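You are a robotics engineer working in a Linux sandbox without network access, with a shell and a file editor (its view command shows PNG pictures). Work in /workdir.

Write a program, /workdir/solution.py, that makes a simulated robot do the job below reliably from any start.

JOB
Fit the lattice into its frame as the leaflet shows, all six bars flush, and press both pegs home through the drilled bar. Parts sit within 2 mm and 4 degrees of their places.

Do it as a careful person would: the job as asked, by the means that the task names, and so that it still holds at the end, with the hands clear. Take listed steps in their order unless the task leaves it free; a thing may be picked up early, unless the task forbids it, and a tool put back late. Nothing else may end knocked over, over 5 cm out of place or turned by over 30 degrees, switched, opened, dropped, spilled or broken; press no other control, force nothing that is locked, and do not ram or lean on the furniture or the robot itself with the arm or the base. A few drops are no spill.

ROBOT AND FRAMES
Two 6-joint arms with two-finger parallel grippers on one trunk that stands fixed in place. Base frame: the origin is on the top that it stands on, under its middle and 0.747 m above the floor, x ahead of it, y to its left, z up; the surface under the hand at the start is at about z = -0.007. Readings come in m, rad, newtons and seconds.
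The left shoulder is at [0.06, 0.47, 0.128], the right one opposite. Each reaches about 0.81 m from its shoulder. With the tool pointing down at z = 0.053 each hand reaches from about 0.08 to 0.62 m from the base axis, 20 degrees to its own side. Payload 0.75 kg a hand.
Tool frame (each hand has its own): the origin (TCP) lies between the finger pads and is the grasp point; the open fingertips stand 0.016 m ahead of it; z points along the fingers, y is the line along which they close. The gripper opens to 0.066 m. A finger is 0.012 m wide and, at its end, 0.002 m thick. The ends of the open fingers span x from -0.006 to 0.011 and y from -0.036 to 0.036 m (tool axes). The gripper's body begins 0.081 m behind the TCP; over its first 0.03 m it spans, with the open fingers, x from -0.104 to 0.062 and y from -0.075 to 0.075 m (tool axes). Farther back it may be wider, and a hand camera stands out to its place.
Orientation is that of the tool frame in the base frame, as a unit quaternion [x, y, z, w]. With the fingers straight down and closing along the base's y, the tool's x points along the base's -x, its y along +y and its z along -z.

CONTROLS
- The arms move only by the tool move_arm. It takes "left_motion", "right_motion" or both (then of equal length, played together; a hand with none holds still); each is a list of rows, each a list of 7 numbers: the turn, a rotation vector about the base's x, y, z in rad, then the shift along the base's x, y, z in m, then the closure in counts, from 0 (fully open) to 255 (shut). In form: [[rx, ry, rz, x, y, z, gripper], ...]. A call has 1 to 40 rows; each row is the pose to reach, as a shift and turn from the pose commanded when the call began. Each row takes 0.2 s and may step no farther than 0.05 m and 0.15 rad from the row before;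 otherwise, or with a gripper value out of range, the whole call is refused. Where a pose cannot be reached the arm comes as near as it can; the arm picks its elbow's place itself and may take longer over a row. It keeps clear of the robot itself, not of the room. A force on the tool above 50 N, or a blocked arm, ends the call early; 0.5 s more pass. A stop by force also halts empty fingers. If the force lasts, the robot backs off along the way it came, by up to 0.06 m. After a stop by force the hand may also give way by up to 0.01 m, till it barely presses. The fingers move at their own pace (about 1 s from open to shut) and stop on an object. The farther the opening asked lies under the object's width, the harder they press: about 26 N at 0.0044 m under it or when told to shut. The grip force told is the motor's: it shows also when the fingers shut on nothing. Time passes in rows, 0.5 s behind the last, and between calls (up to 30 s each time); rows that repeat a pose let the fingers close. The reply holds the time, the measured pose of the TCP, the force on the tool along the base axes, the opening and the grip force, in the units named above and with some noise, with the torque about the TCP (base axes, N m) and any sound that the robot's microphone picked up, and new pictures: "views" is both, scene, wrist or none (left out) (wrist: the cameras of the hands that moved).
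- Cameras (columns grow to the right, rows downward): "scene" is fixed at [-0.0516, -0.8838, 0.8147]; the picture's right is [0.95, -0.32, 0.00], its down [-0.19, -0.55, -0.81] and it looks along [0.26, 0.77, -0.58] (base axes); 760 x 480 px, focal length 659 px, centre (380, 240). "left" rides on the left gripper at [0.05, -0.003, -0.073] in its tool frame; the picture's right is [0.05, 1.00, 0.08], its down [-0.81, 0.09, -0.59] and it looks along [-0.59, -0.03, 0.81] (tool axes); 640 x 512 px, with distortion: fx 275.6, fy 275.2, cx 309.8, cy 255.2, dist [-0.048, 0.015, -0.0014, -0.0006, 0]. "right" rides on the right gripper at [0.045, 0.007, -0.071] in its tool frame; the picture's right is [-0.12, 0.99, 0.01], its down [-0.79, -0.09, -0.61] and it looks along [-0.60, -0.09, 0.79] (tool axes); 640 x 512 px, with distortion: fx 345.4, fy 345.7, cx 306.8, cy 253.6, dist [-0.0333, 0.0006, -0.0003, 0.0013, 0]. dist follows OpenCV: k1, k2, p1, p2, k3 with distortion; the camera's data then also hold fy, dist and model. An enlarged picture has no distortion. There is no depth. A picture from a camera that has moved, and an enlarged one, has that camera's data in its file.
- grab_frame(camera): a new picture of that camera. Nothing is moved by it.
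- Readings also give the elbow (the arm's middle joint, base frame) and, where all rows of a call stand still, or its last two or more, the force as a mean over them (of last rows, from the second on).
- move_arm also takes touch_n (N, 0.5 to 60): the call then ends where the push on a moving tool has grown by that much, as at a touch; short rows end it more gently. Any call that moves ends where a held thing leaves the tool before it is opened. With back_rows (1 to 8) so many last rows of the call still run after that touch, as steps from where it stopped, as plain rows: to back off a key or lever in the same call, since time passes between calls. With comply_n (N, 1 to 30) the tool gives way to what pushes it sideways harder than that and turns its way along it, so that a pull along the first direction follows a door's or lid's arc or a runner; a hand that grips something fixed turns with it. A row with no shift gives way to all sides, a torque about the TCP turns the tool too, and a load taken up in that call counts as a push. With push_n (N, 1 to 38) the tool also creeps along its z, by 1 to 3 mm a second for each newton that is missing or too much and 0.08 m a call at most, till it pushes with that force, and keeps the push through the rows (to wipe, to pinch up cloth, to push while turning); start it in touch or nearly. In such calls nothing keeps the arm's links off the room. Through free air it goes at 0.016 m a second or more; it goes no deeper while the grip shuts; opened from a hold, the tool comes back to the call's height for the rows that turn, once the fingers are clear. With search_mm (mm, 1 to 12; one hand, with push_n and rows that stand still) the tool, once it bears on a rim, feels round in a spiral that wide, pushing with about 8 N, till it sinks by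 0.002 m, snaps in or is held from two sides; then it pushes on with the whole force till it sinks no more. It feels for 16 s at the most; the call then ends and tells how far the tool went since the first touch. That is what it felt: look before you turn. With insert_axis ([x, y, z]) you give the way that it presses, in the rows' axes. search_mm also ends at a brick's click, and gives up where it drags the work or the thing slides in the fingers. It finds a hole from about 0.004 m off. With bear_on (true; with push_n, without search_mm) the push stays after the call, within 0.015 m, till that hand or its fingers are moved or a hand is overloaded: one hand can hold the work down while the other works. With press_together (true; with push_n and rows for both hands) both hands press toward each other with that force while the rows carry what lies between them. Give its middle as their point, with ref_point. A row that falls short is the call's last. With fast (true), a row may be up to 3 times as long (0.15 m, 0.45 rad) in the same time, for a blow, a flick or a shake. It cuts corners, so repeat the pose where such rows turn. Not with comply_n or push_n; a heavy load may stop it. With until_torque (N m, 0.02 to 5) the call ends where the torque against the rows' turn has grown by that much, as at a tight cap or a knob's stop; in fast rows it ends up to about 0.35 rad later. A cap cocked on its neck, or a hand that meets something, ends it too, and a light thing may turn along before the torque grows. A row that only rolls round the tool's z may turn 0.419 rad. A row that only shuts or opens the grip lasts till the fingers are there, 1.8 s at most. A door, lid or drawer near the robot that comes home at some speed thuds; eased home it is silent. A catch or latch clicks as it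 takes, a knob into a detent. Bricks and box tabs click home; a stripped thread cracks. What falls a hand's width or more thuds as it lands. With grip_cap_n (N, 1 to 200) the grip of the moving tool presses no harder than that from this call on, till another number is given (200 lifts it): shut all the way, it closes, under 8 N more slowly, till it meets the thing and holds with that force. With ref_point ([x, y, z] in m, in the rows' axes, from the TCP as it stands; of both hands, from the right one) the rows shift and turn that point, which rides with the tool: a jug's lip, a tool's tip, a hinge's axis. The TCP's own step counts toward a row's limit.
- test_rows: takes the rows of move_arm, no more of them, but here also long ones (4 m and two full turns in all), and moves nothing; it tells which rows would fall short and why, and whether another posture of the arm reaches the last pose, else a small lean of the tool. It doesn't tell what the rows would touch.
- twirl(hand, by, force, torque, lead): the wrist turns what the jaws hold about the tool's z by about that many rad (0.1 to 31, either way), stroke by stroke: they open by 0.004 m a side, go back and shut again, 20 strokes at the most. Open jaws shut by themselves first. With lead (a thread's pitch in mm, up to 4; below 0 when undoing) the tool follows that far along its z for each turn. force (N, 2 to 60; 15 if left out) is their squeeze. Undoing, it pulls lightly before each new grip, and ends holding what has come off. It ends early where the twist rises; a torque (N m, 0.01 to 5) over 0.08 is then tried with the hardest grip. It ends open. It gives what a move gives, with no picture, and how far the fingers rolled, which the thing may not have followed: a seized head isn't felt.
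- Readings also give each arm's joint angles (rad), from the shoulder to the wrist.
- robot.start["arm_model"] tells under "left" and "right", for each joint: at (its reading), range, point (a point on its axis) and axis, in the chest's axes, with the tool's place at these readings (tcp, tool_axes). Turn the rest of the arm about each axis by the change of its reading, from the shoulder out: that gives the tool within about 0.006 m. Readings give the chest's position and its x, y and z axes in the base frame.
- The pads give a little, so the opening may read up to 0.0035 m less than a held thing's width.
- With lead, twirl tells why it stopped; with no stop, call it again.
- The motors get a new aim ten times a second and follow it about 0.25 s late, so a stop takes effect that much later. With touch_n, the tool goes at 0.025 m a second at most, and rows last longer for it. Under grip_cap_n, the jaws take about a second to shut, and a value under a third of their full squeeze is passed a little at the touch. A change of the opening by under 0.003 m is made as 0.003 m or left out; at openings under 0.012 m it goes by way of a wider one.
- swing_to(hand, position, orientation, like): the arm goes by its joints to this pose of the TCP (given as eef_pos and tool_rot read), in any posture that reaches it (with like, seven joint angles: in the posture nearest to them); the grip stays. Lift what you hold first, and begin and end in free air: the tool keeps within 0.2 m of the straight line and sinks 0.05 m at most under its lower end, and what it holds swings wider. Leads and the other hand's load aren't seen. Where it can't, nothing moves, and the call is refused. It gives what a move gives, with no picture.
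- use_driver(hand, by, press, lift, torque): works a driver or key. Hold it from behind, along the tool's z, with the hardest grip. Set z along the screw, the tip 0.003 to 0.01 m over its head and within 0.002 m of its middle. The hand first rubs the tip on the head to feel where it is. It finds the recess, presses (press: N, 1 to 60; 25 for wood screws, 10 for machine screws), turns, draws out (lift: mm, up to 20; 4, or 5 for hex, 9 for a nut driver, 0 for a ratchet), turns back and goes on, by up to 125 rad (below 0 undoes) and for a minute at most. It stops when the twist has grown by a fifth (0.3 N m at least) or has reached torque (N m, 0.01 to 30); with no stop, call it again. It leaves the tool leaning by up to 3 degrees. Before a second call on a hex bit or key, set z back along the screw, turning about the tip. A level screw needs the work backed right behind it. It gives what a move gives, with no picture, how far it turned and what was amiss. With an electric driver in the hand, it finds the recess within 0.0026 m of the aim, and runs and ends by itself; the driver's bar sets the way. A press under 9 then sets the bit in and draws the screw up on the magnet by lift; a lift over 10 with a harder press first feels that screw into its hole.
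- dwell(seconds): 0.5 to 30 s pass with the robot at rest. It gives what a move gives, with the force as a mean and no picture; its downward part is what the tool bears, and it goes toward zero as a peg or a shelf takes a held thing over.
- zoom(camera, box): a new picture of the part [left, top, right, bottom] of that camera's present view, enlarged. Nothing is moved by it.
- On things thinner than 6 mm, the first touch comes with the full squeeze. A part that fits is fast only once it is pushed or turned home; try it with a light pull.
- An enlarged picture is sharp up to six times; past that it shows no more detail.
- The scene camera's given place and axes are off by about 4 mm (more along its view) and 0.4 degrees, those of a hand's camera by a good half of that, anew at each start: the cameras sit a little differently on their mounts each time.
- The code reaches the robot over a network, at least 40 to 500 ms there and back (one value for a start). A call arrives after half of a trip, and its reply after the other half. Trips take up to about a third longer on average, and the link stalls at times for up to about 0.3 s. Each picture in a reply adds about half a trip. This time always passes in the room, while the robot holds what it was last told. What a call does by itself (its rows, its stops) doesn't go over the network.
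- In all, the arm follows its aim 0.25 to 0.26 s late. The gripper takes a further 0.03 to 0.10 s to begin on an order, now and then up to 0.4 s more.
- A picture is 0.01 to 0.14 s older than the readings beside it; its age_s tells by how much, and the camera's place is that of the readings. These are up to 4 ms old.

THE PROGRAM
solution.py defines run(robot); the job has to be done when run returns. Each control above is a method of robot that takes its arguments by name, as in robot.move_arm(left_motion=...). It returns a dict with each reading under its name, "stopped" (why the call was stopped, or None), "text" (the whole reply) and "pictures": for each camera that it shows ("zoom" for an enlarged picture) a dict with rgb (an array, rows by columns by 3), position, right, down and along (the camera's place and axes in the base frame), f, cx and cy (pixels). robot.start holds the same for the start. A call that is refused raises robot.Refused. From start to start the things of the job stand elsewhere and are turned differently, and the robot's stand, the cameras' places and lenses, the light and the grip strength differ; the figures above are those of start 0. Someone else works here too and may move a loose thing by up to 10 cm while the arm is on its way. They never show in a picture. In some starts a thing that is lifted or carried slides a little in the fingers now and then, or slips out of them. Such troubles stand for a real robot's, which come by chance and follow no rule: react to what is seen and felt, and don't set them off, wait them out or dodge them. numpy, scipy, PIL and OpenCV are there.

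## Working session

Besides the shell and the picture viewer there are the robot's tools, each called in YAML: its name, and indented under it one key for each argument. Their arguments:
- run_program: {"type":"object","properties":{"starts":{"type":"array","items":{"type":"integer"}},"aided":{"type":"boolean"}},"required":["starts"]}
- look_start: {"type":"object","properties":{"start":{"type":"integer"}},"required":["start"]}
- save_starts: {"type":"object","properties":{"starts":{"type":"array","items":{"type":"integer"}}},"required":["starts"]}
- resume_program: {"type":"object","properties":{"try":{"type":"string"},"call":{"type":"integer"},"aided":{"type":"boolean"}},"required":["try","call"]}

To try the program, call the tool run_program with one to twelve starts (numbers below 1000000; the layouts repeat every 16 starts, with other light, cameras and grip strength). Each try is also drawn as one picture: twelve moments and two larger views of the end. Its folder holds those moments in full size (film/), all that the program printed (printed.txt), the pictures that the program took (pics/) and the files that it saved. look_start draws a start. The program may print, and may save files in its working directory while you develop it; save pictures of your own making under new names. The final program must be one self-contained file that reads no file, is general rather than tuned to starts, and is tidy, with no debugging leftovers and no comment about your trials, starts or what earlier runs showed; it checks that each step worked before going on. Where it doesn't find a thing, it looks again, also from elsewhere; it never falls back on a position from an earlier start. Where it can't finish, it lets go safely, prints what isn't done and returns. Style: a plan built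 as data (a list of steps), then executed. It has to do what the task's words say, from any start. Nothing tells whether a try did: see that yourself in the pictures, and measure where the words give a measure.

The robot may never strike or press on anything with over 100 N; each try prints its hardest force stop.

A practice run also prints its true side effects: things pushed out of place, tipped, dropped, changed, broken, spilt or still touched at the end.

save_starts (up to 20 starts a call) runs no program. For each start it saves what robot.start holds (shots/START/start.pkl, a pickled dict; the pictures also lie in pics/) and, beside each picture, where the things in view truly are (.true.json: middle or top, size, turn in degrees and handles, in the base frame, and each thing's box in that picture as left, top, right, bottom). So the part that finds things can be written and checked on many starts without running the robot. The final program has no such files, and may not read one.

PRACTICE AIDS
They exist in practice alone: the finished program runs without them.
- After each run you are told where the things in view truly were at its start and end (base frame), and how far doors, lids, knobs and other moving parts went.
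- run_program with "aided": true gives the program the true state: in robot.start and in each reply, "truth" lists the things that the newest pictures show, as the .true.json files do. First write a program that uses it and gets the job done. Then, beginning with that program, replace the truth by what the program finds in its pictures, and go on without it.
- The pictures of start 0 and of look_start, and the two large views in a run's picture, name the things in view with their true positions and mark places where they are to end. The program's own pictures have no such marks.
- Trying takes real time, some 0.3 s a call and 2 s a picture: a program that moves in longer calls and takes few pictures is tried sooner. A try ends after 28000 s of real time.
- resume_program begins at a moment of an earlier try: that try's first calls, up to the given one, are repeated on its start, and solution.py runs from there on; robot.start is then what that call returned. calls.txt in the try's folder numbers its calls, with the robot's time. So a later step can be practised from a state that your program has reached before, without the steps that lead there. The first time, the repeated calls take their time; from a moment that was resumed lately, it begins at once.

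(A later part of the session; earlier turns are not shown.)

```bash
cd /workdir && wc -l src/*.py && cat src/e_job.py | sed -n 1,420p
```

```text
   118 src/a_geo.py
   350 src/b_vis.py
   238 src/c_arm.py
   371 src/d_bench.py
   813 src/e_job.py
  1890 total


# ---------------------------------------------------------------- the work

CARRY_HEIGHT = 0.066
JAW_ROOM = 0.007  # between a bar and each open finger
FINGER_ROOM = 0.015  # a gap beside a bar that a finger enters with ease
LEANS = np.radians([-16, -8, 0, 8, 16, 23, 30, 36])
PASSING_LEANS = LEANS[LEANS > 0.2]  # these leave room for the other hand
ENDS = (np.eye(4), flat(0, 0, 0, np.pi))
QUARTER = pose(turn([-np.pi / 2, 0, 0]))  # from an upturned bar's axes to a toppled one's, and on to an upright one's
SMOOTH = ('brown', 'drilled', UPTURNED + 'pale')  # no notch on their top shows a shift along them
PLAY_ALONG = {kind: 0.0001 if kind in SMOOTH else 0.004 for kind in NAMES}
IN_HAND = {kind: (play, 0.001, 0.002, 0.002, 0.06, 0.006) for kind, play in PLAY_ALONG.items()}
IN_HAND['peg'] = (0.0015, 0.0015, 0.002, 0.04, 0.03, 0.001)
SEATED = 0.0065  # an end of a held bar that stands no higher than this is in its notch
SLIPS = sorted(itertools.product(range(-1, 5), range(-5, 6)), key=lambda slip: abs(slip[0]) + abs(slip[1]))
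PAD, PAD_TIP = np.array([[0.002, 0, 0.008], [0.002, 0, 0.016]])  # where a bar and a peg are held, in the tool's frame
Load = namedtuple('Load', 'arm kind source hold')
HAND_OUTLINE = np.array([[x, s * y, z] for s in (-1, 0, 1) for x, y, z in (
    (0, 0.036, 0.016), (0.035, 0.082, -0.08), (-0.035, 0.082, -0.08), (0, 0.082, -0.08), (0.064, 0.012, -0.07),
    (-0.104, 0.025, -0.085), (-0.104, 0.025, -0.15), (0.035, 0.035, -0.22), (-0.035, 0.035, -0.22))])
TOO_AWKWARD = 15  # the cost above which a hand does not go after a lost peg
PEG_JAWS = 0.014  # the opening with which the fingers reach for a lost peg
FINGER_OUTLINE = np.array([[0.002 + x * (0.006 + 0.25 * s), y * (PEG_JAWS / 2 + 0.002 + 0.4 * s), SHUT_FINGERTIP - s]
                           for x in (-1, 0, 1) for y in (-1, 1) for s in np.arange(0, 0.07, 0.003)])


class Job:
    """The steps of the job. Each raises Trouble where its check fails."""

    def __init__(self, robot):
        self.arms = [Arm(robot, 'left'), Arm(robot, 'right')]
        self.bench = self.load = self.lost_at = None
        self.out, self.tried, self.looks, self.hunts, self.dragged = list(self.arms), [], 0, 0, False

    # ---- getting about

    def ahead(self):
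        """The frame's pose, turned so that its x axis points away from the robot."""
        return flat(*self.bench.frame[:3, 3], wrap(yaw_of(self.bench.frame), np.pi / 2))

    def crowding(self, arm, T, leaflet=True):
        """A cost for the hand coming near its arm's foot, the mast, or the leaflet that leans behind the frame."""
        points = apply(T, HAND_OUTLINE)
        x, y, z = points.T
        room = [(points - arm.shoulder) @ unit((T[:3, 3] - arm.shoulder) * [1, 1, 0]) - 0.05 + (z > 0.18),
                np.hypot(x + 0.25 * np.maximum(z - 0.08, 0), y) - np.interp(z, (0.05, 0.12), (0.05, 0.025))]
        if leaflet:
            x, y, z = apply(inv(self.ahead()), points).T
            room.append(np.maximum.reduce([self.bench.side / 2 + 0.04 + 0.45 * z - x, np.abs(y) - 0.3, z - 0.27]))
        return (max(0, 0.04 - np.min(room)) / 0.015) ** 2

    def travel(self, arm, goal, look=False):
        """Takes the hand to a goal, high over the parts and crossing on the robot's side."""
        here, way = arm.tool, []
        z = max(0.12, min(here[2, 3], goal[2, 3]))
        if here[2, 3] < z - 0.01 and norm(gap(goal, here)[:2]) > 0.05:
            way.append(shifted(here, -here[:3, 2] * (z - here[2, 3])))
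        if abs(goal[1, 3] - here[1, 3]) > 0.15 and goal[0, 3] > max(here[0, 3], 0.25) + 0.05:
            way.append(pose(goal[:3, :3], [max(here[0, 3], 0.25), goal[1, 3], max(z, goal[2, 3])]))
        return arm.go(*way, goal, look=look)

    def engage(self, arm):
        """Parks every arm but this one."""
        for other in self.out:
            if other is not arm:
                self.travel(other, pose(hand_turn(-0.5 * other.sign), [0.26, 0.44 * other.sign, 0.24]))
        self.out = [arm] if arm else []

    def viewpoint(self, arm, target, distance, yaw):
        """A comfortable pose from which the camera looks down on the target."""
        def option(lean):
            x, y, _ = unit((target - arm.shoulder) * [1, 1, 0])
            R = turn(np.array([y, -x, 0]) * lean) @ hand_turn(yaw, -0.35)
            return pose(R, target - R @ apply(arm.lens, distance * unit(np.array([0, -0.15, 1]))))
        return option(min(np.arange(0.1, 0.8, 0.05), key=lambda lean: arm.strain(option(lean)) + 3 * lean))

    def look_at(self, arm, T, yaw, distance=0.29):
        self.engage(arm)
        self.load, arm.jaws = None, FULL_OPENING
        return self.travel(arm, self.viewpoint(arm, T[:3, 3], distance, yaw), look=True)

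    # ---- looking

    def scan(self, arm):
        """Pictures of this arm's half of the table, from the outside inward, each time from a new line."""
        self.engage(arm)
        arm.jaws = FULL_OPENING
        dx, dy = ((0, 0), (0.035, -0.04), (-0.025, 0.04))[self.looks % 3]
        stations = [pose(hand_turn(-arm.sign * np.pi / 2, lean), [0.27 + dx, arm.sign * (y + dy * (lean == 0)), 0.3])
                    for y, lean in ((0.62, 0), (0.48, 0), (0.35, 0), (0.22, 0), (0.13, 0.15))]
        return [self.travel(arm, T, look=True) for T in stations]

    def look_round(self, arm, point, distance):
        """Pictures of a point from up to four sides, as slanting as the room allows."""
        self.engage(arm)
        self.load, arm.jaws, views = None, FULL_OPENING, []
        for quarter, yaw in enumerate((0.1, 0.8, 1.5, 2.2)):
            above, axis = self.viewpoint(arm, point, distance, -arm.sign * yaw), turn([0, 0, quarter * np.pi / 2])[0]
            options = [(np.inf, None)]
            for slant, back in itertools.product((-0.2, 0, 0.2, 0.35), (0, 0.03, 0.06)):
                T = about(point, slant * axis) @ above @ flat(0, 0, -back)
                if apply(T, HAND_OUTLINE)[:, 2].min() > self.bench.table() + 0.06 and arm.cramp(T) < 1:
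                    options.append((self.effort(arm, T) - 10 * slant + 50 * back, T))
            cost, T = cheapest(options)
            if cost < TOO_AWKWARD:
                views.append(self.travel(arm, T, look=True))
        if len(views) < 2:
            raise Trouble(f'the {arm.name} camera cannot look there')
        return views

    def survey(self):
        """Finds the frame, calibrates both arms on it and finds the parts."""
        overview, sightings, frame = [], [], None
        for arm in self.arms:
            views = self.scan(arm)
            overview += views
            fits = [(view, *spot_frame(view)) for view in views[2:]]
            best = max((found for _, found, _ in fits), key=merit)
            if frame is None and best.support < 0.8:
                raise Trouble('the frame is not seen')
            frame = flat(*best.pose[:2, 3], 0.005, yaw_of(best.pose)) if frame is None else frame
            for yaw, distance in ((2.2, 0.3), (1.5, 0.27), (0.8, 0.34), (0.1, 0.3)):
                view = arm.go(self.viewpoint(arm, frame[:3, 3], distance, -arm.sign * yaw), look=True)
                fits.append((view, *spot_frame(view)))
            say('sightings', np.round([f[1].support for f in fits], 2))
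            fits = [(view, found, side) for view, found, side in fits if found.support > 0.8]
            if len(fits) < 4:
                raise Trouble(f'the {arm.name} camera does not see the frame well')
            for view, found, side in fits:
                quarters = np.round((yaw_of(frame) - yaw_of(found.pose)) / (np.pi / 2))
                seen = inv(view.pose) @ found.pose @ flat(0, 0, 0, quarters * np.pi / 2)
                sightings.append((view, pose(seen[:3, :3], seen[:3, 3] / side), found.cov))
        frame, side = calibrate(self.arms, sightings, frame, 0.24)
        close = [view for view, _, _ in sightings]
        for view in overview + close:
            view.pose = view.arm.camera(view.joints)[0]
        say('side', round(side, 4), [(a.bias, a.mount) for a in self.arms], frame)
        self.bench = Bench(frame, side, close)
        self.bench.take_stock(overview)

    # ---- taking and leaving

    def grasp(self, arm, kind, T, hold, width_play=0.0035):
        """Goes down on a part from close above and grips it. Gives the hold as it turned out.

        The fingers shut even where one is held up on a neighbour, which draws the part away from that.
        """
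        arm.go(T @ hold @ flat(0, 0, -0.018), step=0.006)
        for near_enough in (0.003, 0.004, 0.005):
            arm.go(T @ hold, step=0.006)
            say('grasp', gap(arm.tool, T @ hold) * 1e3)
            arrived = norm(gap(arm.tool, T @ hold)[:3]) < near_enough
            if arrived or arm.force[2] > 20:
                break
        arm.grip(0)
        say('width', round(arm.opening * 1e3, 1))
        if not arrived or abs(arm.opening + 0.001 - 2 * self.bench.shapes[kind].half[1]) > width_play:
            raise Trouble(f'the hand has no proper grip on the {NAMES[kind]}')
        x, _, z = apply(inv(T), arm.tool[:3, 3])
        return pose(hold[:3, :3], [x, 0, z])

    def in_hand(self, others=(), enough=0.92):
        """The tool's pose on the held part, from the arm's latest picture.

        The part may have slid or pivoted: ever larger slips are tried, till one has enough support.
        """
        arm, kind, _, hold = self.load
        reach, pad = (0.003, PAD_TIP) if kind == 'peg' else (0.006, PAD)
        best, best_rating = None, -1
        for slide, pivot in SLIPS:
            guess = arm.tool @ about(pad, [0, 0.08 * pivot, 0]) @ inv(hold) @ flat(0, 0, 0.004 * slide)
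            found = fit(self.bench.shapes[kind], guess, [arm.view], IN_HAND[kind], others, reach, tinted=False)
            rating = found.support * (1 - 2 * (abs(slide) + abs(pivot)) / max(found.count, 100))
            if rating > best_rating:
                best, best_rating = found, rating
            if best.support > enough:
                break
        say('held', best, arm.tool @ inv(hold))
        if arm.opening < 0.003 or best_rating < (0.3 if kind == 'peg' else 0.55):
            raise Trouble(f'the {NAMES[kind]} is not seen in the hand')
        if best_rating >= 0.55:
            self.load = self.load._replace(hold=inv(best.pose) @ arm.tool)
        return self.load.hold

    def let_go(self, arm):
        arm.go(raised(arm.tool, 0.0005), touching=True)
        arm.grip(min(arm.opening + 0.011, FULL_OPENING))
        arm.go(raised(arm.tool, 0.04), step=0.01)

    def put_down(self, T):
        arm, _, _, hold = self.load
        here = arm.tool @ inv(hold)
        arm.go(flat(*here[:2, 3], T[2, 3] + CARRY_HEIGHT, yaw_of(here)) @ hold, step=0.01, touching=True)
        arm.go(*[S @ hold for S in self.bar_route(T, here)[-2::-1]], step=0.02)
        for z in (0.035, 0.02, 0.013):
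            arm.go(arm.steer(raised(T, z) @ hold, T[:3, 3]), step=0.005)
        arm.go(arm.steer(T @ hold, T[:3, 3]), step=0.003, push=2)
        self.let_go(arm)

    # ---- bars

    def bar_hold(self, lean):
        """The tool's pose on a bar: near its middle, but clear of the bar that crosses there."""
        bench = self.bench
        return pose(hand_turn(0, lean), [-0.085 * bench.side - 0.012 * np.sin(lean), 0, bench.height / 2 + 0.001])

    def side_hold(self, lean):
        """The tool's pose on a toppled bar: so far from its middle that the other hand has room."""
        return pose(hand_turn(0, lean), [-0.17 * self.bench.side, 0, WIDTH * self.bench.side / 2 + 0.005])

    def bar_route(self, A, B):
        """A bar's poses between two places: drawn back from the leaflet, and round the arm's foot."""
        ahead, half = self.ahead(), self.bench.side / 2
        A, B = raised(A, CARRY_HEIGHT), raised(B, CARRY_HEIGHT)
        x, y, _ = A[:3, 3]
        lane = min(x, ahead[0, 3] - 0.01 - max(0, np.tan(yaw_of(ahead)) * (y - ahead[1, 3])))
        by_foot = abs(y) > 0.37
        lane = max(lane, 0.16 + half) if by_foot else lane
        along = A[:3, 0] / A[0, 0] if abs(A[0, 0]) > 0.8 else np.array([1.0, 0, 0])
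        back = shifted(A, along * (lane - x))
        return [A, back] + [shifted(back, [0, np.sign(y) * 0.36 - back[1, 3], 0])] * int(by_foot) + [B]

    def plan_bar(self, T, goal):
        """The easiest way to take a bar from T to the goal: (cost, arm, hold, T, goal), ends chosen."""
        options = []
        for arm, lean, a, b in itertools.product(self.arms, LEANS, ENDS, ENDS):
            hold = self.bar_hold(lean)
            first, last = T @ a @ hold, goal @ b @ hold
            cost = 3 * lean ** 2 + abs(lean) + 0.3 * abs(sum(arm.bearings(first)) - sum(arm.bearings(last)))
            cost += max(arm.strain(S @ hold) for S in self.bar_route(T @ a, goal @ b))
            cost += self.crowding(arm, last) + 2 * self.crowding(arm, first, leaflet=False)
            cost += self.bench.tightness('pale', first)
            options.append((cost, arm, hold, T @ a, goal @ b))
        return cheapest(options)

    def approach_bar(self, arm, kind, T, hold):
        """Measures a bar from above, then from just over its grip. Gives its pose."""
        def checked(found):
            say('bar', found, T)
            if merit(found) < least or norm(gap(found.pose, T)[:3]) > 0.03 or bench.is_fixed(found.pose):
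                raise Trouble(f'the {NAMES[kind]} is not where it was')
            return flat(*found.pose[:3, 3], yaw_of(found.pose)) if spread is ON_TABLE else found.pose

        bench, shape, others = self.bench, self.bench.shapes[kind], self.bench.surroundings(T)
        spread, least = (ASKEW, 0.65) if bench.is_askew(T) else (ON_TABLE, 0.75)
        for _ in range(2):
            whole = self.look_at(arm, T, yaw_of(T @ hold))
            T = checked(fit_along(shape, T, [whole], spread, others, STRAY))
            seen = bench.sort_of(T, [whole]) if kind in BARS else kind
            if seen != kind:
                bench.mistaken.append(Part(seen, T))
                raise Trouble(f'that is not a {NAMES[kind]}')
            arm.jaws = 2 * (shape.half[1] + JAW_ROOM)
            close = arm.go(T @ hold @ flat(0, 0, -0.038), step=0.02, look=True)
            T = checked(fit(shape, T, [close], (PLAY_ALONG[kind], *spread[1:]), others, tinted=False))
            if not bench.seems_shifted(kind, T, close):
                break
        return T

    def drag_clear(self, arm, kind, T, hold, rooms):
        """Drags a toppled bar from a neighbour under the shut fingertips, shoving the opposite one aside."""
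        spot = [hold[0, 3], 0, self.bench.shapes[kind].half[2]]
        touch = T @ pose(hold[:3, :3], spot) @ flat(-0.002, 0, -SHUT_FINGERTIP)
        way, clear = 1 if rooms[0] < rooms[1] else -1, FINGER_ROOM - rooms.min()
        strokes = [clear + FINGER_ROOM + 0.003, clear - 0.002] if rooms.sum() < 2 * FINGER_ROOM else [clear + 0.002]
        arm.grip(0)
        arm.go(raised(touch, 0.006), step=0.006)
        arm.go(*[raised(touch, -0.004) @ flat(0, way * y, 0) for y in [0] + strokes], step=0.002, touching=True)
        say('dragged', np.array(strokes) * 1e3 * way, gap(arm.tool, touch) * 1e3, arm.force)
        arm.go(raised(arm.tool, 0.04), step=0.008, touching=True)

    def pick_bar(self, arm, kind, T, hold):
        """Grips a bar and lifts it. Gives its pose and the hold.

        A finger that has a neighbour beside it keeps closer to the bar, so that its tip enters the gap.
        """
        T = self.approach_bar(arm, kind, T, hold)
        rooms, half = self.bench.finger_room(kind, T @ hold), self.bench.shapes[kind].half
        say('room', rooms * 1e3)
        hemmed_in = TOPPLED in kind and rooms.min() < 0.008 and not self.bench.is_askew(T)
        self.dragged = hemmed_in and not self.dragged
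        if self.dragged:
            self.drag_clear(arm, kind, T, hold, rooms)
            raise Trouble(f'the {NAMES[kind]} had to be dragged clear first')
        plays = np.clip(rooms / 2 - 0.002, 0.0015, JAW_ROOM)
        T = shifted(T, (T @ hold)[:3, 1] * (plays[1] - plays[0]) / 2)
        arm.jaws = 2 * half[1] + plays.sum()
        self.load = Load(arm, kind, T, self.grasp(arm, kind, T, hold))
        arm.go(raised(T, 0.03) @ self.load.hold, step=0.01)
        return T, self.load.hold

    def push_bar(self, arm, stages):
        """Takes the hand through these poses and pushes the bar down. Gives the bar's pose as then seen."""
        arm.go(*stages, step=0.002, push=9, look=True)
        T = arm.tool @ inv(self.in_hand([(self.bench.panel(), self.bench.frame)]))
        say('ends', self.bench.proud(T) * 1e3)
        return T

    def sweep_bar(self, arm, T, seat):
        """With one end of the bar in, slides the other to and fro on its rail, so that it finds its notch."""
        level = self.bench.frame @ seat
        level = level @ flat(apply(inv(level), T[:3, 3])[0], 0, 0)
        pivot = min(self.bench.ends(T), key=lambda end: end[2])
        say('sweep')
        swings = [about(pivot, [0, 0, angle]) for angle in (0, 0.04, -0.04, 0)]
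        return self.push_bar(arm, [swing @ level @ self.load.hold for swing in swings])

    def seat_bar(self, arm, kind, seat):
        """Lowers one end into its notch, slides its shoulder against the rail and lets the other end down."""
        def tipped(end, pitch, slide, z):
            corner = np.array([end * (0.5 - LAP) * bench.side, 0, -height / 2])
            return bench.frame @ seat @ flat(end * slide, 0, z) @ about(corner, [0, end * pitch, 0]) @ hold

        def cost(end):
            drift = end * (bench.frame[:3, 3] - bench.origin) @ (bench.frame @ seat)[:3, 0]
            return min(arm.strain(tipped(end, pitch, 0, height)), 9) + 60 * drift + 2 * tried.count(end)

        bench, height, tried, first_hold = self.bench, self.bench.height, [], self.load.hold
        pitch, slide = (0.12, 0.003) if kind == 'pale' else (0.2, 0.0045)
        for _ in range(6):
            hold = self.in_hand()
            bench.follow_frame(arm.view, [(bench.shapes[kind], arm.tool @ inv(hold))])
            end, low = min((-1, 1), key=cost), height / 2 - 0.007
            arm.go(tipped(end, pitch, -slide, height + 0.014), step=0.008)
            for z in (0.007, 0.004, 0.003, 0.002):
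                over = tipped(end, pitch, -slide, height + z)
                trim = arm.steer(over, (over @ inv(hold))[:3, 3]) @ inv(over)
                arm.go(trim @ over, step=0.003)
                aside = apply(inv(bench.frame @ seat), bench.ends(arm.tool @ inv(hold)))[:, 1]
                say('over', end, aside * 1e3, gap(arm.tool, over) * 1e3)
                if z < 0.005 and np.abs(aside).max() < 0.0005:
                    break
            stages = [(pitch, -slide, low), (0.62 * pitch, 0.7 * slide, low - 0.0005),
                      (0, slide, low - 0.0015), (0, slide, 0)]
            T = self.push_bar(arm, [trim @ tipped(end, *stage) for stage in stages])
            if bench.proud(T).min() < SEATED < bench.proud(T).max():
                T = self.sweep_bar(arm, T, seat)
            if bench.proud(T).max() < SEATED:
                return
            tried.append(end)
            slide += 0.001
            if first_hold[2, 3] - self.load.hold[2, 3] > 0.005:
                say('regrasp')
                self.let_go(arm)
                self.load = self.load._replace(hold=self.grasp(arm, kind, T, first_hold))
            arm.go(raised(arm.tool, height), step=0.006, touching=True)
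            arm.go(raised(bench.frame @ seat, CARRY_HEIGHT) @ self.load.hold, step=0.012, look=True)
        raise Trouble(f'the {NAMES[kind]} does not go in')

    def pass_on(self, kind, T, goal, direct):
        """Lays a bar down nearer to the frame, where another has lain, if that makes its way easier."""
        options = []
        for spot in self.bench.free_spots():
            first = self.plan_bar(T, spot)
            options.append((first[0] + self.plan_bar(spot, goal)[0], *first[1:]))
        cost, arm, hold, start, spot = cheapest(options or [[np.inf] * 5])
        say('relay', round(direct, 1), round(cost, 1))
        if cost + 2 >= direct:
            return T
        self.pick_bar(arm, kind, start, hold)
        self.put_down(spot)
        return spot

    def lay_flat(self, kind, T):
        """Takes a bar that leans on something to a free spot, where it tips onto one of its faces."""
        options = [self.plan_bar(unrolled(T), spot) for spot in self.bench.free_spots()]
        cost, arm, hold, level, spot = cheapest(options or [[np.inf] * 5])
        say('plan', 'leaning', round(cost, 2))
        if cost == np.inf:
            raise Trouble(f'there is no room to lay the {NAMES[kind]} down')
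        level = unrolled(self.approach_bar(arm, kind, T, inv(T) @ level @ hold) @ inv(T) @ level)
        self.load = Load(arm, kind, spot, self.grasp(arm, kind, level, raised(hold, -0.003), width_play=0.012))
        self.put_down(spot)

    def fetch_bar(self, kind, T, goal):
        """Picks an upright bar and carries it over its goal. Gives the goal, turned as the bar is."""
        cost, arm, hold, T, goal = self.plan_bar(T, goal)
        if cost > 5:
            cost, arm, hold, T, goal = self.plan_bar(self.pass_on(kind, T, goal, cost), goal)
        say('plan', kind, arm.name, round(cost, 2), np.degrees(np.arcsin(hold[0, 2])).round(), np.degrees([yaw_of(T), yaw_of(goal)]))
        if cost == np.inf:
            raise Trouble(f'the {NAMES[kind]} is out of reach')
        T, hold = self.pick_bar(arm, kind, T, hold)
        arm.go(*[S @ hold for S in self.bar_route(T, goal)], step=0.02, look=True)
        return goal

    def effort(self, arm, T):
        return arm.strain(T) + self.crowding(arm, T)

    def meeting_place(self, grips):
        """Where two hands best hold a bar together. grips are their (arm, hold) pairs."""
        way = grips[0][0].sign * np.sign(grips[0][1][0, 3])
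        options, yaws, rolls = [], way * np.radians([55, 90, 125]), np.radians([-55, -35, 35, 55])
        for x, y, yaw, roll in itertools.product((0.21, 0.25, 0.29), (-0.06, 0, 0.06), yaws, rolls):
            T = flat(x, y, 0.15, yaw) @ pose(turn([roll, 0, 0]))
            if all((T @ hold)[2, 2] < -0.3 for _, hold in grips):
                options.append((sum(self.effort(arm, T @ hold @ flat(0, 0, -back))
                                    for arm, hold in grips for back in (0, 0.09)), T))
        cost, T = cheapest(options)
        say('meet', round(cost, 2), T[:3, 3], np.degrees(Rotation.from_matrix(T[:3, :3]).as_euler('xyz')))
        if cost == np.inf:
            raise Trouble('the hands cannot meet')
        return T

    def hand_over(self, kind, change, hold):
        """Passes the held bar to the other hand. That takes it as this kind, whose axes differ by change."""
        giver, held, source, grip = self.load
        taker, shape = self.arms[giver is self.arms[0]], self.bench.shapes[kind]
        source = raised(source, shape.half[2] - self.bench.shapes[held].half[2])
        meeting = self.meeting_place([(giver, inv(change) @ grip), (taker, hold)])
        giver.go(meeting @ inv(change) @ grip, step=0.02, look=True)
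        T = giver.tool @ inv(self.in_hand()) @ change
        self.out, taker.jaws = [giver, taker], 0.045
        try:
            for distance, spread in zip((0.09, 0.04), IN_OTHER_HAND):
                view = taker.go(T @ hold @ flat(0, 0, -distance), look=True)
                found = max((fit(shape, T @ flat(0, y, 0), [view], spread, reach=0.008, tinted=False)
                             for y in (0, -0.006, 0.006)), key=merit)
```

```bash
cd /workdir && cat src/e_job.py | sed -n 420,900p
```

```text
                             for y in (0, -0.006, 0.006)), key=merit)
                say('bar', found, T)
                if merit(found) < 0.6:
                    raise Trouble(f'the {NAMES[kind]} is not seen in the other hand')
                T = found.pose
            self.load = Load(taker, kind, source, self.grasp(taker, kind, T, hold))
        finally:
            idle = giver if self.load.arm is taker else taker
            idle.grip(0.045)
            idle.go(idle.tool @ flat(0, 0, -0.08), step=0.015)
            self.engage(self.load.arm)

    def plan_fallen_bar(self, state, T, goal):
        """The easiest way to right a bar and take it to the goal: (cost, picker, grip, end, fitter, hold, goal)."""
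        picks, fits = [], []
        for arm, lean, end in itertools.product(self.arms, PASSING_LEANS, ENDS):
            hold = self.bar_hold(lean)
            grip = end @ (hold if state == UPTURNED else self.side_hold(lean))
            cost = self.effort(arm, T @ grip) + self.bench.tightness(state + 'pale', T @ grip)
            picks.append((cost + lean, arm, grip, end))
            fits.append((self.effort(arm, goal @ end @ hold) + lean, arm, hold, goal @ end))
        return cheapest((first[0] + last[0], *first[1:], *last[1:]) for first, last in itertools.product(picks, fits)
                        if (first[1] is last[1]) == (state == UPTURNED))

    def fetch_fallen_bar(self, state, kind, T, goal):
        """Like fetch_bar, for a bar on another face. Each pass from hand to hand rights it by a quarter turn.

        Where the last hand cannot reach the goal, it stands the bar on a free spot.
        """
        cost, picker, grip, end, fitter, hold, target = self.plan_fallen_bar(state, T, goal)
        spots = self.bench.free_spots() if cost == np.inf else []
        if spots:
            cost, picker, grip, end, fitter, hold, target = cheapest(self.plan_fallen_bar(state, T, S) for S in spots)
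        say('plan', state, picker.name, round(cost, 2), np.degrees(np.arcsin(hold[0, 2])).round(), len(spots))
        if cost == np.inf:
            raise Trouble(f'the {NAMES[state + kind]} is out of reach')
        T, grip = self.pick_bar(picker, state + kind, T, grip)
        way = self.bar_route(T, target)[:-1]
        picker.go(*[S @ grip for S in way + [raised(way[-1], 0.05)]], step=0.02)
        if state == UPTURNED:
            self.hand_over(TOPPLED + kind, ENDS[1] @ QUARTER, end @ self.side_hold(PASSING_LEANS[0]))
        self.hand_over(kind, QUARTER @ end @ ENDS[1], hold)
        fitter.go(*[raised(target, z * CARRY_HEIGHT) @ self.load.hold for z in (2, 1)], step=0.02, look=True)
        if not spots:
            return target
        self.put_down(target)
        return self.fetch_bar(kind, target, goal)

    def fit_bar(self, kind, count):
        """Fits a bar of this kind, so that count of them are in."""
        def urgency(part):
            """Fallen bars come first, then the leftmost; but last those that have often been tried."""
            tries = sum(norm(gap(part.pose, S)[:3]) < 0.015 for S in self.tried)
            return part.pose[1, 3] - 2 * bench.stands(*part) - 4 * (tries // 3)

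        bench = self.bench
        if bench.count(kind) >= count:
            return
        part = max(bench.stock(kind), key=urgency)
        state, T = part.kind.removesuffix(kind), part.pose
        self.tried.append(T)
        bench.take(T)
        if bench.is_leaning(T):
            self.lay_flat(*part)
            raise Trouble(f'the {NAMES[kind]} had to be laid flat first')
        side = {TOPPLED: -T[1, 3], UPTURNED: T[1, 3]}.get(state, 1)
        place = max(bench.open_places(kind), key=lambda p: side * bench.goal(p)[1, 3])
        goal = bench.goal(place)
        goal = self.fetch_fallen_bar(state, kind, T, goal) if state else self.fetch_bar(kind, T, goal)
        arm = self.load.arm
        self.seat_bar(arm, kind, inv(bench.frame) @ goal)
        self.let_go(arm)
        if not any(bench.confirm(place, self.look_at(arm, bench.frame, -arm.sign * yaw)) for yaw in (1.4, 0.5, 2.2)):
            raise Trouble(f'the {NAMES[kind]} is not flush')

    # ---- pegs

    def forget_snap(self):
        for arm in self.arms:
            arm.heard_snap = False

    def peg_hold(self, lean):
        """The tool's pose on a peg: so near its top that the fingertips still clear the bar when it is home."""
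        return pose(hand_turn(0, lean), [0, 0, self.bench.shapes['peg'].half[2] - 0.004]) @ flat(-0.002, 0, -0.015)

    def turn_round(self, arm, T, hold):
        """A peg can be held from any side: (cost, T turned to the easiest side)."""
        bearing = np.arctan2(*(T[:3, 3] - arm.shoulder)[1::-1])
        ways = [(flat(*T[:3, 3], bearing + a), a) for a in np.radians(np.arange(-135, 136, 15))]
        return cheapest((arm.strain(raised(S, 0.03) @ hold) + self.crowding(arm, S @ hold) + 0.1 * a * a, S)
                        for S, a in ways)

    def plan_peg(self, T, goal):
        options = []
        for arm, lean in itertools.product(self.arms, np.radians([2, 10, 18, 26, 33, 40])):
            hold = self.peg_hold(lean)
            (one, first), (two, last) = self.turn_round(arm, T, hold), self.turn_round(arm, goal, hold)
            options.append((one + two + 3 * (lean - 0.2) ** 2, arm, hold, first, last))
        return cheapest(options)

    def approach_peg(self, goal):
        """Measures a peg in its block from above, then from just over its grip. Gives arm, hold, pose and goal."""
        def checked(block, view):
            say('block', block, bench.block[0][1])
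            guess = bench.move_block(block.pose) @ T
            peg = bench.fit_peg(guess, view, block.pose, reach=0.002, tinted=False)
            say('peg', peg, guess)
            if block.support < 0.7:
                raise Trouble('the peg block is not where it was')
            if view is not whole and peg.support < 0.5:
                bench.mistaken.append(Part('peg', guess))
                raise Trouble('the peg does not stand in its block')
            return flat(*peg.pose[:3, 3], yaw_of(T))

        bench, shape = self.bench, self.bench.shapes['block']
        cost, arm, hold, T, goal = cheapest(self.plan_peg(part.pose, goal) for part in bench.stock('peg'))
        say('plan', 'peg', arm.name, round(cost, 2), np.degrees(np.arccos(-hold[2, 2])).round(), np.degrees([yaw_of(T), yaw_of(goal)]))
        if cost == np.inf:
            raise Trouble('the peg is out of reach')
        whole = self.look_at(arm, bench.block[0][1], yaw_of(T), 0.2)
        T = checked(fit_along(shape, bench.block[0][1], [whole], ON_TABLE), whole)
        arm.jaws = 0.022
        close = arm.go(T @ hold @ flat(0, 0, -0.03), step=0.02, look=True)
        T = checked(fit(shape, bench.block[0][1], [close], ON_TABLE, tinted=False), close)
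        bench.take(T)
        return arm, hold, T, goal

    def reach_cost(self, arm, tool):
        """A cost for reaching down among the parts to this pose, and away again. It grows with each try."""
        points = apply(tool, np.r_[HAND_OUTLINE[HAND_OUTLINE[:, 2] < 0], FINGER_OUTLINE])
        if points[:, 2].min() < self.bench.table() - 0.004 or abs(tool[2, 1]) > 0.3 or arm.cramp(tool) >= 1:
            return np.inf
        cost = self.effort(arm, tool) + arm.strain(raised(tool @ flat(0, 0, -0.08), 0.06)) / 4 + 30 * tool[2, 1] ** 2
        cost += np.interp(self.bench.clearance(points), (-0.001, 0.004), (5, 0), left=np.inf) + 2 * arm.cramp(tool) ** 4
        return cost + 5 * sum(norm(gap(tool, T) * np.repeat([10, 1], 3)) < 0.5 for T in self.tried)

    def plan_fallen_peg(self, arm, T, goal):
        """Like plan_peg, for a peg that may lean or lie: the hand takes it leaning one way and sets it the other."""
        options, lying = [], 1 - T[2, 2] ** 2
        ways = [T @ flat(0, 0, 0, spin) @ pose(turn([0, flip, 0]))
                for spin in np.radians(np.arange(0, 360, 15)) for flip in (0, np.pi)]
        for lean in np.radians(np.arange(-40, 51, 10)):
            hold = raised(self.peg_hold(lean), -0.002 * lying)
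            tools = [raised(first, 0.001 * lying ** 2) @ hold for first in ways]
            taking, tool, first = cheapest((self.reach_cost(arm, S), S, first) for S, first in zip(tools, ways))
            setting, last = self.turn_round(arm, goal, hold) if taking < np.inf else (0, goal)
            cost = taking + setting + 3 * (lean - 0.2) ** 2 * (lean > 0) + abs(lean - 0.2)
            options.append((cost, arm, inv(first) @ tool, first, last))
        return cheapest(options)

    def plan_peg_shift(self, arm, T, goal):
        """Like plan_peg, but takes a lying peg by its middle, only to lay it where it is easy to take by an end."""
        bench, lying = self.bench, pose(turn([0, np.pi / 2, 0]))
        radius, _, half = bench.shapes['peg'].half
        spots = [flat(*apply(S, [x, 0, 0])[:2], bench.table() + radius, yaw) for S in bench.free_spots()
                 for x in (-0.07, 0.07) for yaw in np.radians([0, 60, 120]) if S[1, 3] * arm.sign > 0]
        later, spot = cheapest([(self.plan_fallen_peg(arm, S @ lying, goal)[0], S) for S in spots] or [(np.inf, T)])
        options = []
        for lean, a, b in itertools.product(LEANS, ENDS, ENDS):
            hold = pose(hand_turn(0, lean), [0, 0, -0.0015]) @ flat(*-PAD_TIP)
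            first = flat(*T[:3, 3], np.arctan2(T[1, 2], T[0, 2])) @ a
            last = raised(spot, half * abs(T[2, 2])) @ b
            tilt = pose(turn([0, a[0, 0] * np.arccos(T[2, 2]), 0]))
            cost = self.reach_cost(arm, first @ hold) + self.reach_cost(arm, last @ hold) + abs(lean) + later + 2
            options.append((cost, arm, inv(tilt) @ hold, first @ tilt, last @ tilt))
        return cheapest(options)

    def plan_lost_peg(self, arms, T, goal):
        """Arm, hold, pose and goal for a lost peg. The goal is a spot on the table if the peg lies awkwardly."""
        options = [self.plan_fallen_peg(arm, T, goal) for arm in arms]
        if cheapest(options)[0] > 5 and abs(T[2, 2]) < 0.8:
            options += [self.plan_peg_shift(arm, T, goal) for arm in arms]
        cost, *plan = cheapest(options)
        say('plan', 'lost', round(cost, 2), plan[0].name, np.degrees(np.arcsin(plan[1][0, 2])).round(), (plan[2] @ plan[1])[:3, 2], [round(o[0], 1) for o in options], plan[3][:3, 3])
        if cost > TOO_AWKWARD:
            raise Trouble('the fallen peg is out of reach')
        return plan

    def hunt_peg(self):
        """Looks for a peg where it was lost, or else round the block, each time from elsewhere. Gives its pose."""
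        bench = self.bench
        if self.lost_at is None and not bench.block:
            raise Trouble('the peg block is not seen')
        x, y, _ = bench.block[0][1][:3, 3] if self.lost_at is None else self.lost_at
        near = apply(flat(x, y, bench.table(), 2 * self.hunts), [0.03 * self.hunts, 0, 0])
        self.hunts += 1
        arm = min(self.arms, key=lambda arm: norm(near - arm.shoulder))
        return bench.find_lost_peg(self.look_round(arm, near, 0.26), near, 0.14)

    def approach_lost_peg(self, T, goal):
        """Like approach_peg, for a lost peg that has been found at T."""
        bench, (arm, *_) = self.bench, self.plan_lost_peg(self.arms, T, goal)
        T = bench.find_lost_peg(self.look_round(arm, T[:3, 3], 0.17), T[:3, 3], 0.02)
        arm, hold, T, goal = self.plan_lost_peg([arm], T, goal)
        self.lost_at, self.hunts, arm.jaws = T[:3, 3], 0, PEG_JAWS
        self.tried.append(T @ hold)
        before = T @ hold @ flat(0, 0, -0.03)
        self.travel(arm, raised(before, 0.06))
        found = fit(bench.shapes['peg'], T, [arm.go(before, step=0.01, look=True)], IN_HAND['peg'],
                    bench.surroundings(T), reach=0.003, tinted=False)
        say('peg', found, T)
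        if found.support < 0.45:
            raise Trouble('the peg is not where it was')
        return arm, hold, pose(T[:3, :3], found.pose[:3, 3]), goal

    def enter_hole(self, arm, seat):
        """Brings the held peg's foot over its hole and pushes it in till it is fast.

        On the rim the peg gives way in the fingers, so the hand's height alone does not tell that it is in.
        Once it is in, it is never drawn back: it would lift the panel.
        """
        def foot():
            return apply(arm.tool @ inv(self.load.hold), [0, 0, -half]) - mouth

        def enters(depth, step, push):
            goal = arm.steer(raised(over, -depth) @ hold, mouth)
            arm.go(goal, step=step, touching=True, push=push, look=True)
            say('in', foot() * 1e3, arm.force, hold, bench.frame, mouth)
            self.in_hand([(bench.panel(), bench.frame)])
            say('seen', foot() * 1e3)
            return foot()[2] < -0.003

        bench, half = self.bench, self.bench.shapes['peg'].half[2]
        offsets = 0.0015 * np.array([(0, 0), (0, 0), (1, 0), (-1, 0), (0, 1), (0, -1), (2, 0), (-2, 0)])
        for misses, offset in enumerate(offsets):
            arm.go(raised(bench.frame @ seat, bench.height + 0.02) @ self.load.hold, step=0.005, look=True)
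            hold = self.in_hand(enough=0.92 if misses else 0.7)
            bench.follow_frame(arm.view)
            over = bench.frame @ seat @ flat(*offset, bench.height)
            mouth = apply(over, [0, 0, -half])
            for z in (0.008, 0.005, 0.003, 0.002, 0.0015, 0.001):
                arm.go(arm.steer(raised(over, z) @ hold, mouth), step=0.0015)
                say('over', foot() * 1e3)
                if z <= 0.003 and norm(foot()[:2]) < 0.0007:
                    break
            if enters(0.008, 0.001, 0) and enters(bench.height - 0.006, 0.002, 4):
                if foot()[2] < -0.01:
                    arm.press(36, lambda: arm.heard_snap or foot()[2] < -bench.height - 0.004)
                return
            arm.go(raised(arm.tool, 0.02), step=0.003, touching=True)
        raise Trouble('the peg does not go in')

    def set_peg(self, count):
        """Stands a peg in a hole of the drilled bar, so that count of them are in."""
        bench = self.bench
        if bench.count('peg') >= count:
            return
        place = max(bench.open_places('peg'), key=lambda p: norm(bench.goal(p)[:3, 3] - self.arms[0].shoulder))
        just_lost = self.lost_at is not None and self.hunts < 2 and bench.missing(['peg'])
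        if just_lost or not any(part.kind == 'peg' for part in bench.loose):
            T = self.hunt_peg()
            if bench.is_in_hole(place, T):
                bench.filled.append(place)
                return
            arm, hold, T, goal = self.approach_lost_peg(T, bench.goal(place))
        else:
            arm, hold, T, goal = self.approach_peg(bench.goal(place))
        hold, seat = self.grasp(arm, 'peg', T, hold), inv(bench.frame) @ goal
        if not bench.is_over_frame(goal):
            spot = flat(*goal[:3, 3], yaw_of(goal))
            self.load = Load(arm, 'peg', spot, inv(spot) @ goal @ hold)
            self.put_down(spot)
            raise Trouble('the peg had to be laid in the open first')
        standing = flat(*T[:2, 3], max(T[2, 3], bench.table() + bench.shapes['peg'].half[2]), yaw_of(T @ hold))
        self.load = Load(arm, 'peg', standing, hold)
        arm.go(raised(T, 0.03) @ hold, step=0.005, touching=True)
        self.forget_snap()
        bench.follow_frame(arm.go(raised(T, 0.05) @ hold, raised(goal, CARRY_HEIGHT) @ hold, step=0.02, look=True))
        self.in_hand(enough=0.7)
        self.enter_hole(arm, seat)
        self.load = None
        bench.filled.append(place)
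        self.let_go(arm)

    def press_peg(self, count):
        """Presses the latest peg with the shut fingertips, harder and harder, till it snaps home."""
        def snapped():
            return any(arm.heard_snap for arm in self.arms)

        self.set_peg(count)
        bench, place, options = self.bench, self.bench.filled[-1], []
        top = bench.shapes['peg'].half * [0, 0, 1]
        for arm, lean in itertools.product(self.arms, LEANS):
            hold = pose(hand_turn(0, lean), top) @ flat(-0.002, 0, -SHUT_FINGERTIP)
            cost, T = self.turn_round(arm, bench.goal(place), hold)
            options.append((cost + 3 * abs(lean) + 0.4 * (arm not in self.out), arm, inv(bench.frame) @ T @ hold))
        cost, arm, home = cheapest(options)
        say('plan', 'press', arm.name, round(cost, 2), np.degrees(np.arccos(-home[2, 2])).round())
        self.engage(arm)
        arm.jaws = 0
        bench.follow_frame(self.travel(arm, raised(bench.frame @ home, 0.06), look=True))
        gaping = bench.gapes(place, arm.view)
        off = bench.peg_top(place, arm.view) - apply(bench.goal(place), top)
        bench.follow_frame(arm.go(raised(bench.frame @ home, 0.03), step=0.01, look=True))
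        T = bench.frame @ home
        for z in (0.012, 0.008, 0.005, 0.004, 0.003):
            arm.go(arm.steer(raised(shifted(T, off), z), T[:3, 3]), step=0.002)
            say('above', gap(arm.tool, shifted(T, off)) * 1e3)
            if z <= 0.005 and norm(gap(arm.tool, shifted(T, off))[:2]) < 0.001:
                break
        with contextlib.suppress(Trouble):
            arm.go(arm.steer(shifted(T, off * [0.7, 0.7, 0]), T[:3, 3]), step=0.002, push=3)
            arm.press(44, lambda: snapped() or gap(arm.tool, T)[2] < -0.005)
            if snapped() and arm.force[2] < 18:
                arm.bear_down(6)
        rise = gap(arm.tool, T)[2]
        say('pressed', np.array([0, 0, rise]) * 1e3, arm.force, snapped())
        arm.go(raised(arm.tool, 0.04), step=0.008, touching=True)
        if gaping and rise < -0.003 and not snapped():
            bench.filled.remove(place)
            self.lost_at = bench.goal(place)[:3, 3]
            raise Trouble('the peg is no longer in its hole')
        if not snapped() or rise > 0.005:
            raise Trouble('the peg is not home')
        self.forget_snap()

    # ---- ending

    def inspect(self):
        """Looks the finished panel over."""
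        arm = self.arms[self.looks % 2]
        self.bench.follow_frame(self.look_at(arm, self.bench.frame, -arm.sign * 1.4))
        for place in self.bench.filled:
            if place.kind != 'peg' and not self.bench.is_flush(place, arm.view):
                raise Trouble(f'a {NAMES[place.kind]} does not look flush')

    def free_hands(self):
        """Puts back what a hand holds, and lifts the hands clear."""
        if self.load and self.load.arm.holds():
            with contextlib.suppress(Trouble):
                self.put_down(self.load.source)
        if self.load and self.load.kind == 'peg':
            self.lost_at, self.load = self.load.arm.tool[:3, 3], None
        for arm in self.out:
            if arm.tool[2, 3] < 0.09:
                self.let_go(arm)

    def start_over(self):
        """Frees the hands and looks at the whole table again, twice if a bar is missing."""
        self.free_hands()
        for strict in (True, False):
            self.looks += 1
            if self.bench:
                self.bench.take_stock([view for arm in self.arms for view in self.scan(arm)], strict)
            if not (self.bench and self.bench.missing(BARS)):
                break

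    def withdraw(self):
        self.free_hands()
        self.engage(None)


# ---------------------------------------------------------------- the plan

Step = namedtuple('Step', 'title action arguments', defaults=[()])
PLAN = [
    Step('find the frame and the parts', Job.survey),
    Step('fit the first pale bar', Job.fit_bar, ('pale', 1)),
    Step('fit the second pale bar', Job.fit_bar, ('pale', 2)),
    Step('fit the third pale bar', Job.fit_bar, ('pale', 3)),
    Step('fit the first brown bar', Job.fit_bar, ('brown', 1)),
    Step('fit the second brown bar', Job.fit_bar, ('brown', 2)),
    Step('fit the drilled bar', Job.fit_bar, ('drilled', 1)),
    Step('set the first peg', Job.set_peg, (1,)),
    Step('press the first peg home', Job.press_peg, (1,)),
    Step('set the second peg', Job.set_peg, (2,)),
    Step('press the second peg home', Job.press_peg, (2,)),
    Step('check that all bars are flush', Job.inspect),
]
LAST_STEP = Step('take the hands away', Job.withdraw)
ATTEMPTS = 9


def carry_out(robot, job, step):
    """Tries a step till its checks pass. Tells whether they did."""
    for attempt in range(ATTEMPTS):
        try:
            if attempt and step is not LAST_STEP:
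                job.start_over()
            step.action(job, *step.arguments)
            return True
        except (Trouble, robot.Refused) as trouble:
            say('TROUBLE', trouble)
            print(f'Trying to {step.title}: {trouble}')
    return False


def run(robot):
    job = Job(robot)
    left_over = list(itertools.dropwhile(lambda step: carry_out(robot, job, step), PLAN))
    if not carry_out(robot, job, LAST_STEP):
        left_over.append(LAST_STEP)
    say('NOT' if left_over else 'DONE')
    print('Not done: ' + '; '.join(step.title for step in left_over) if left_over else 'All steps are done.')
```

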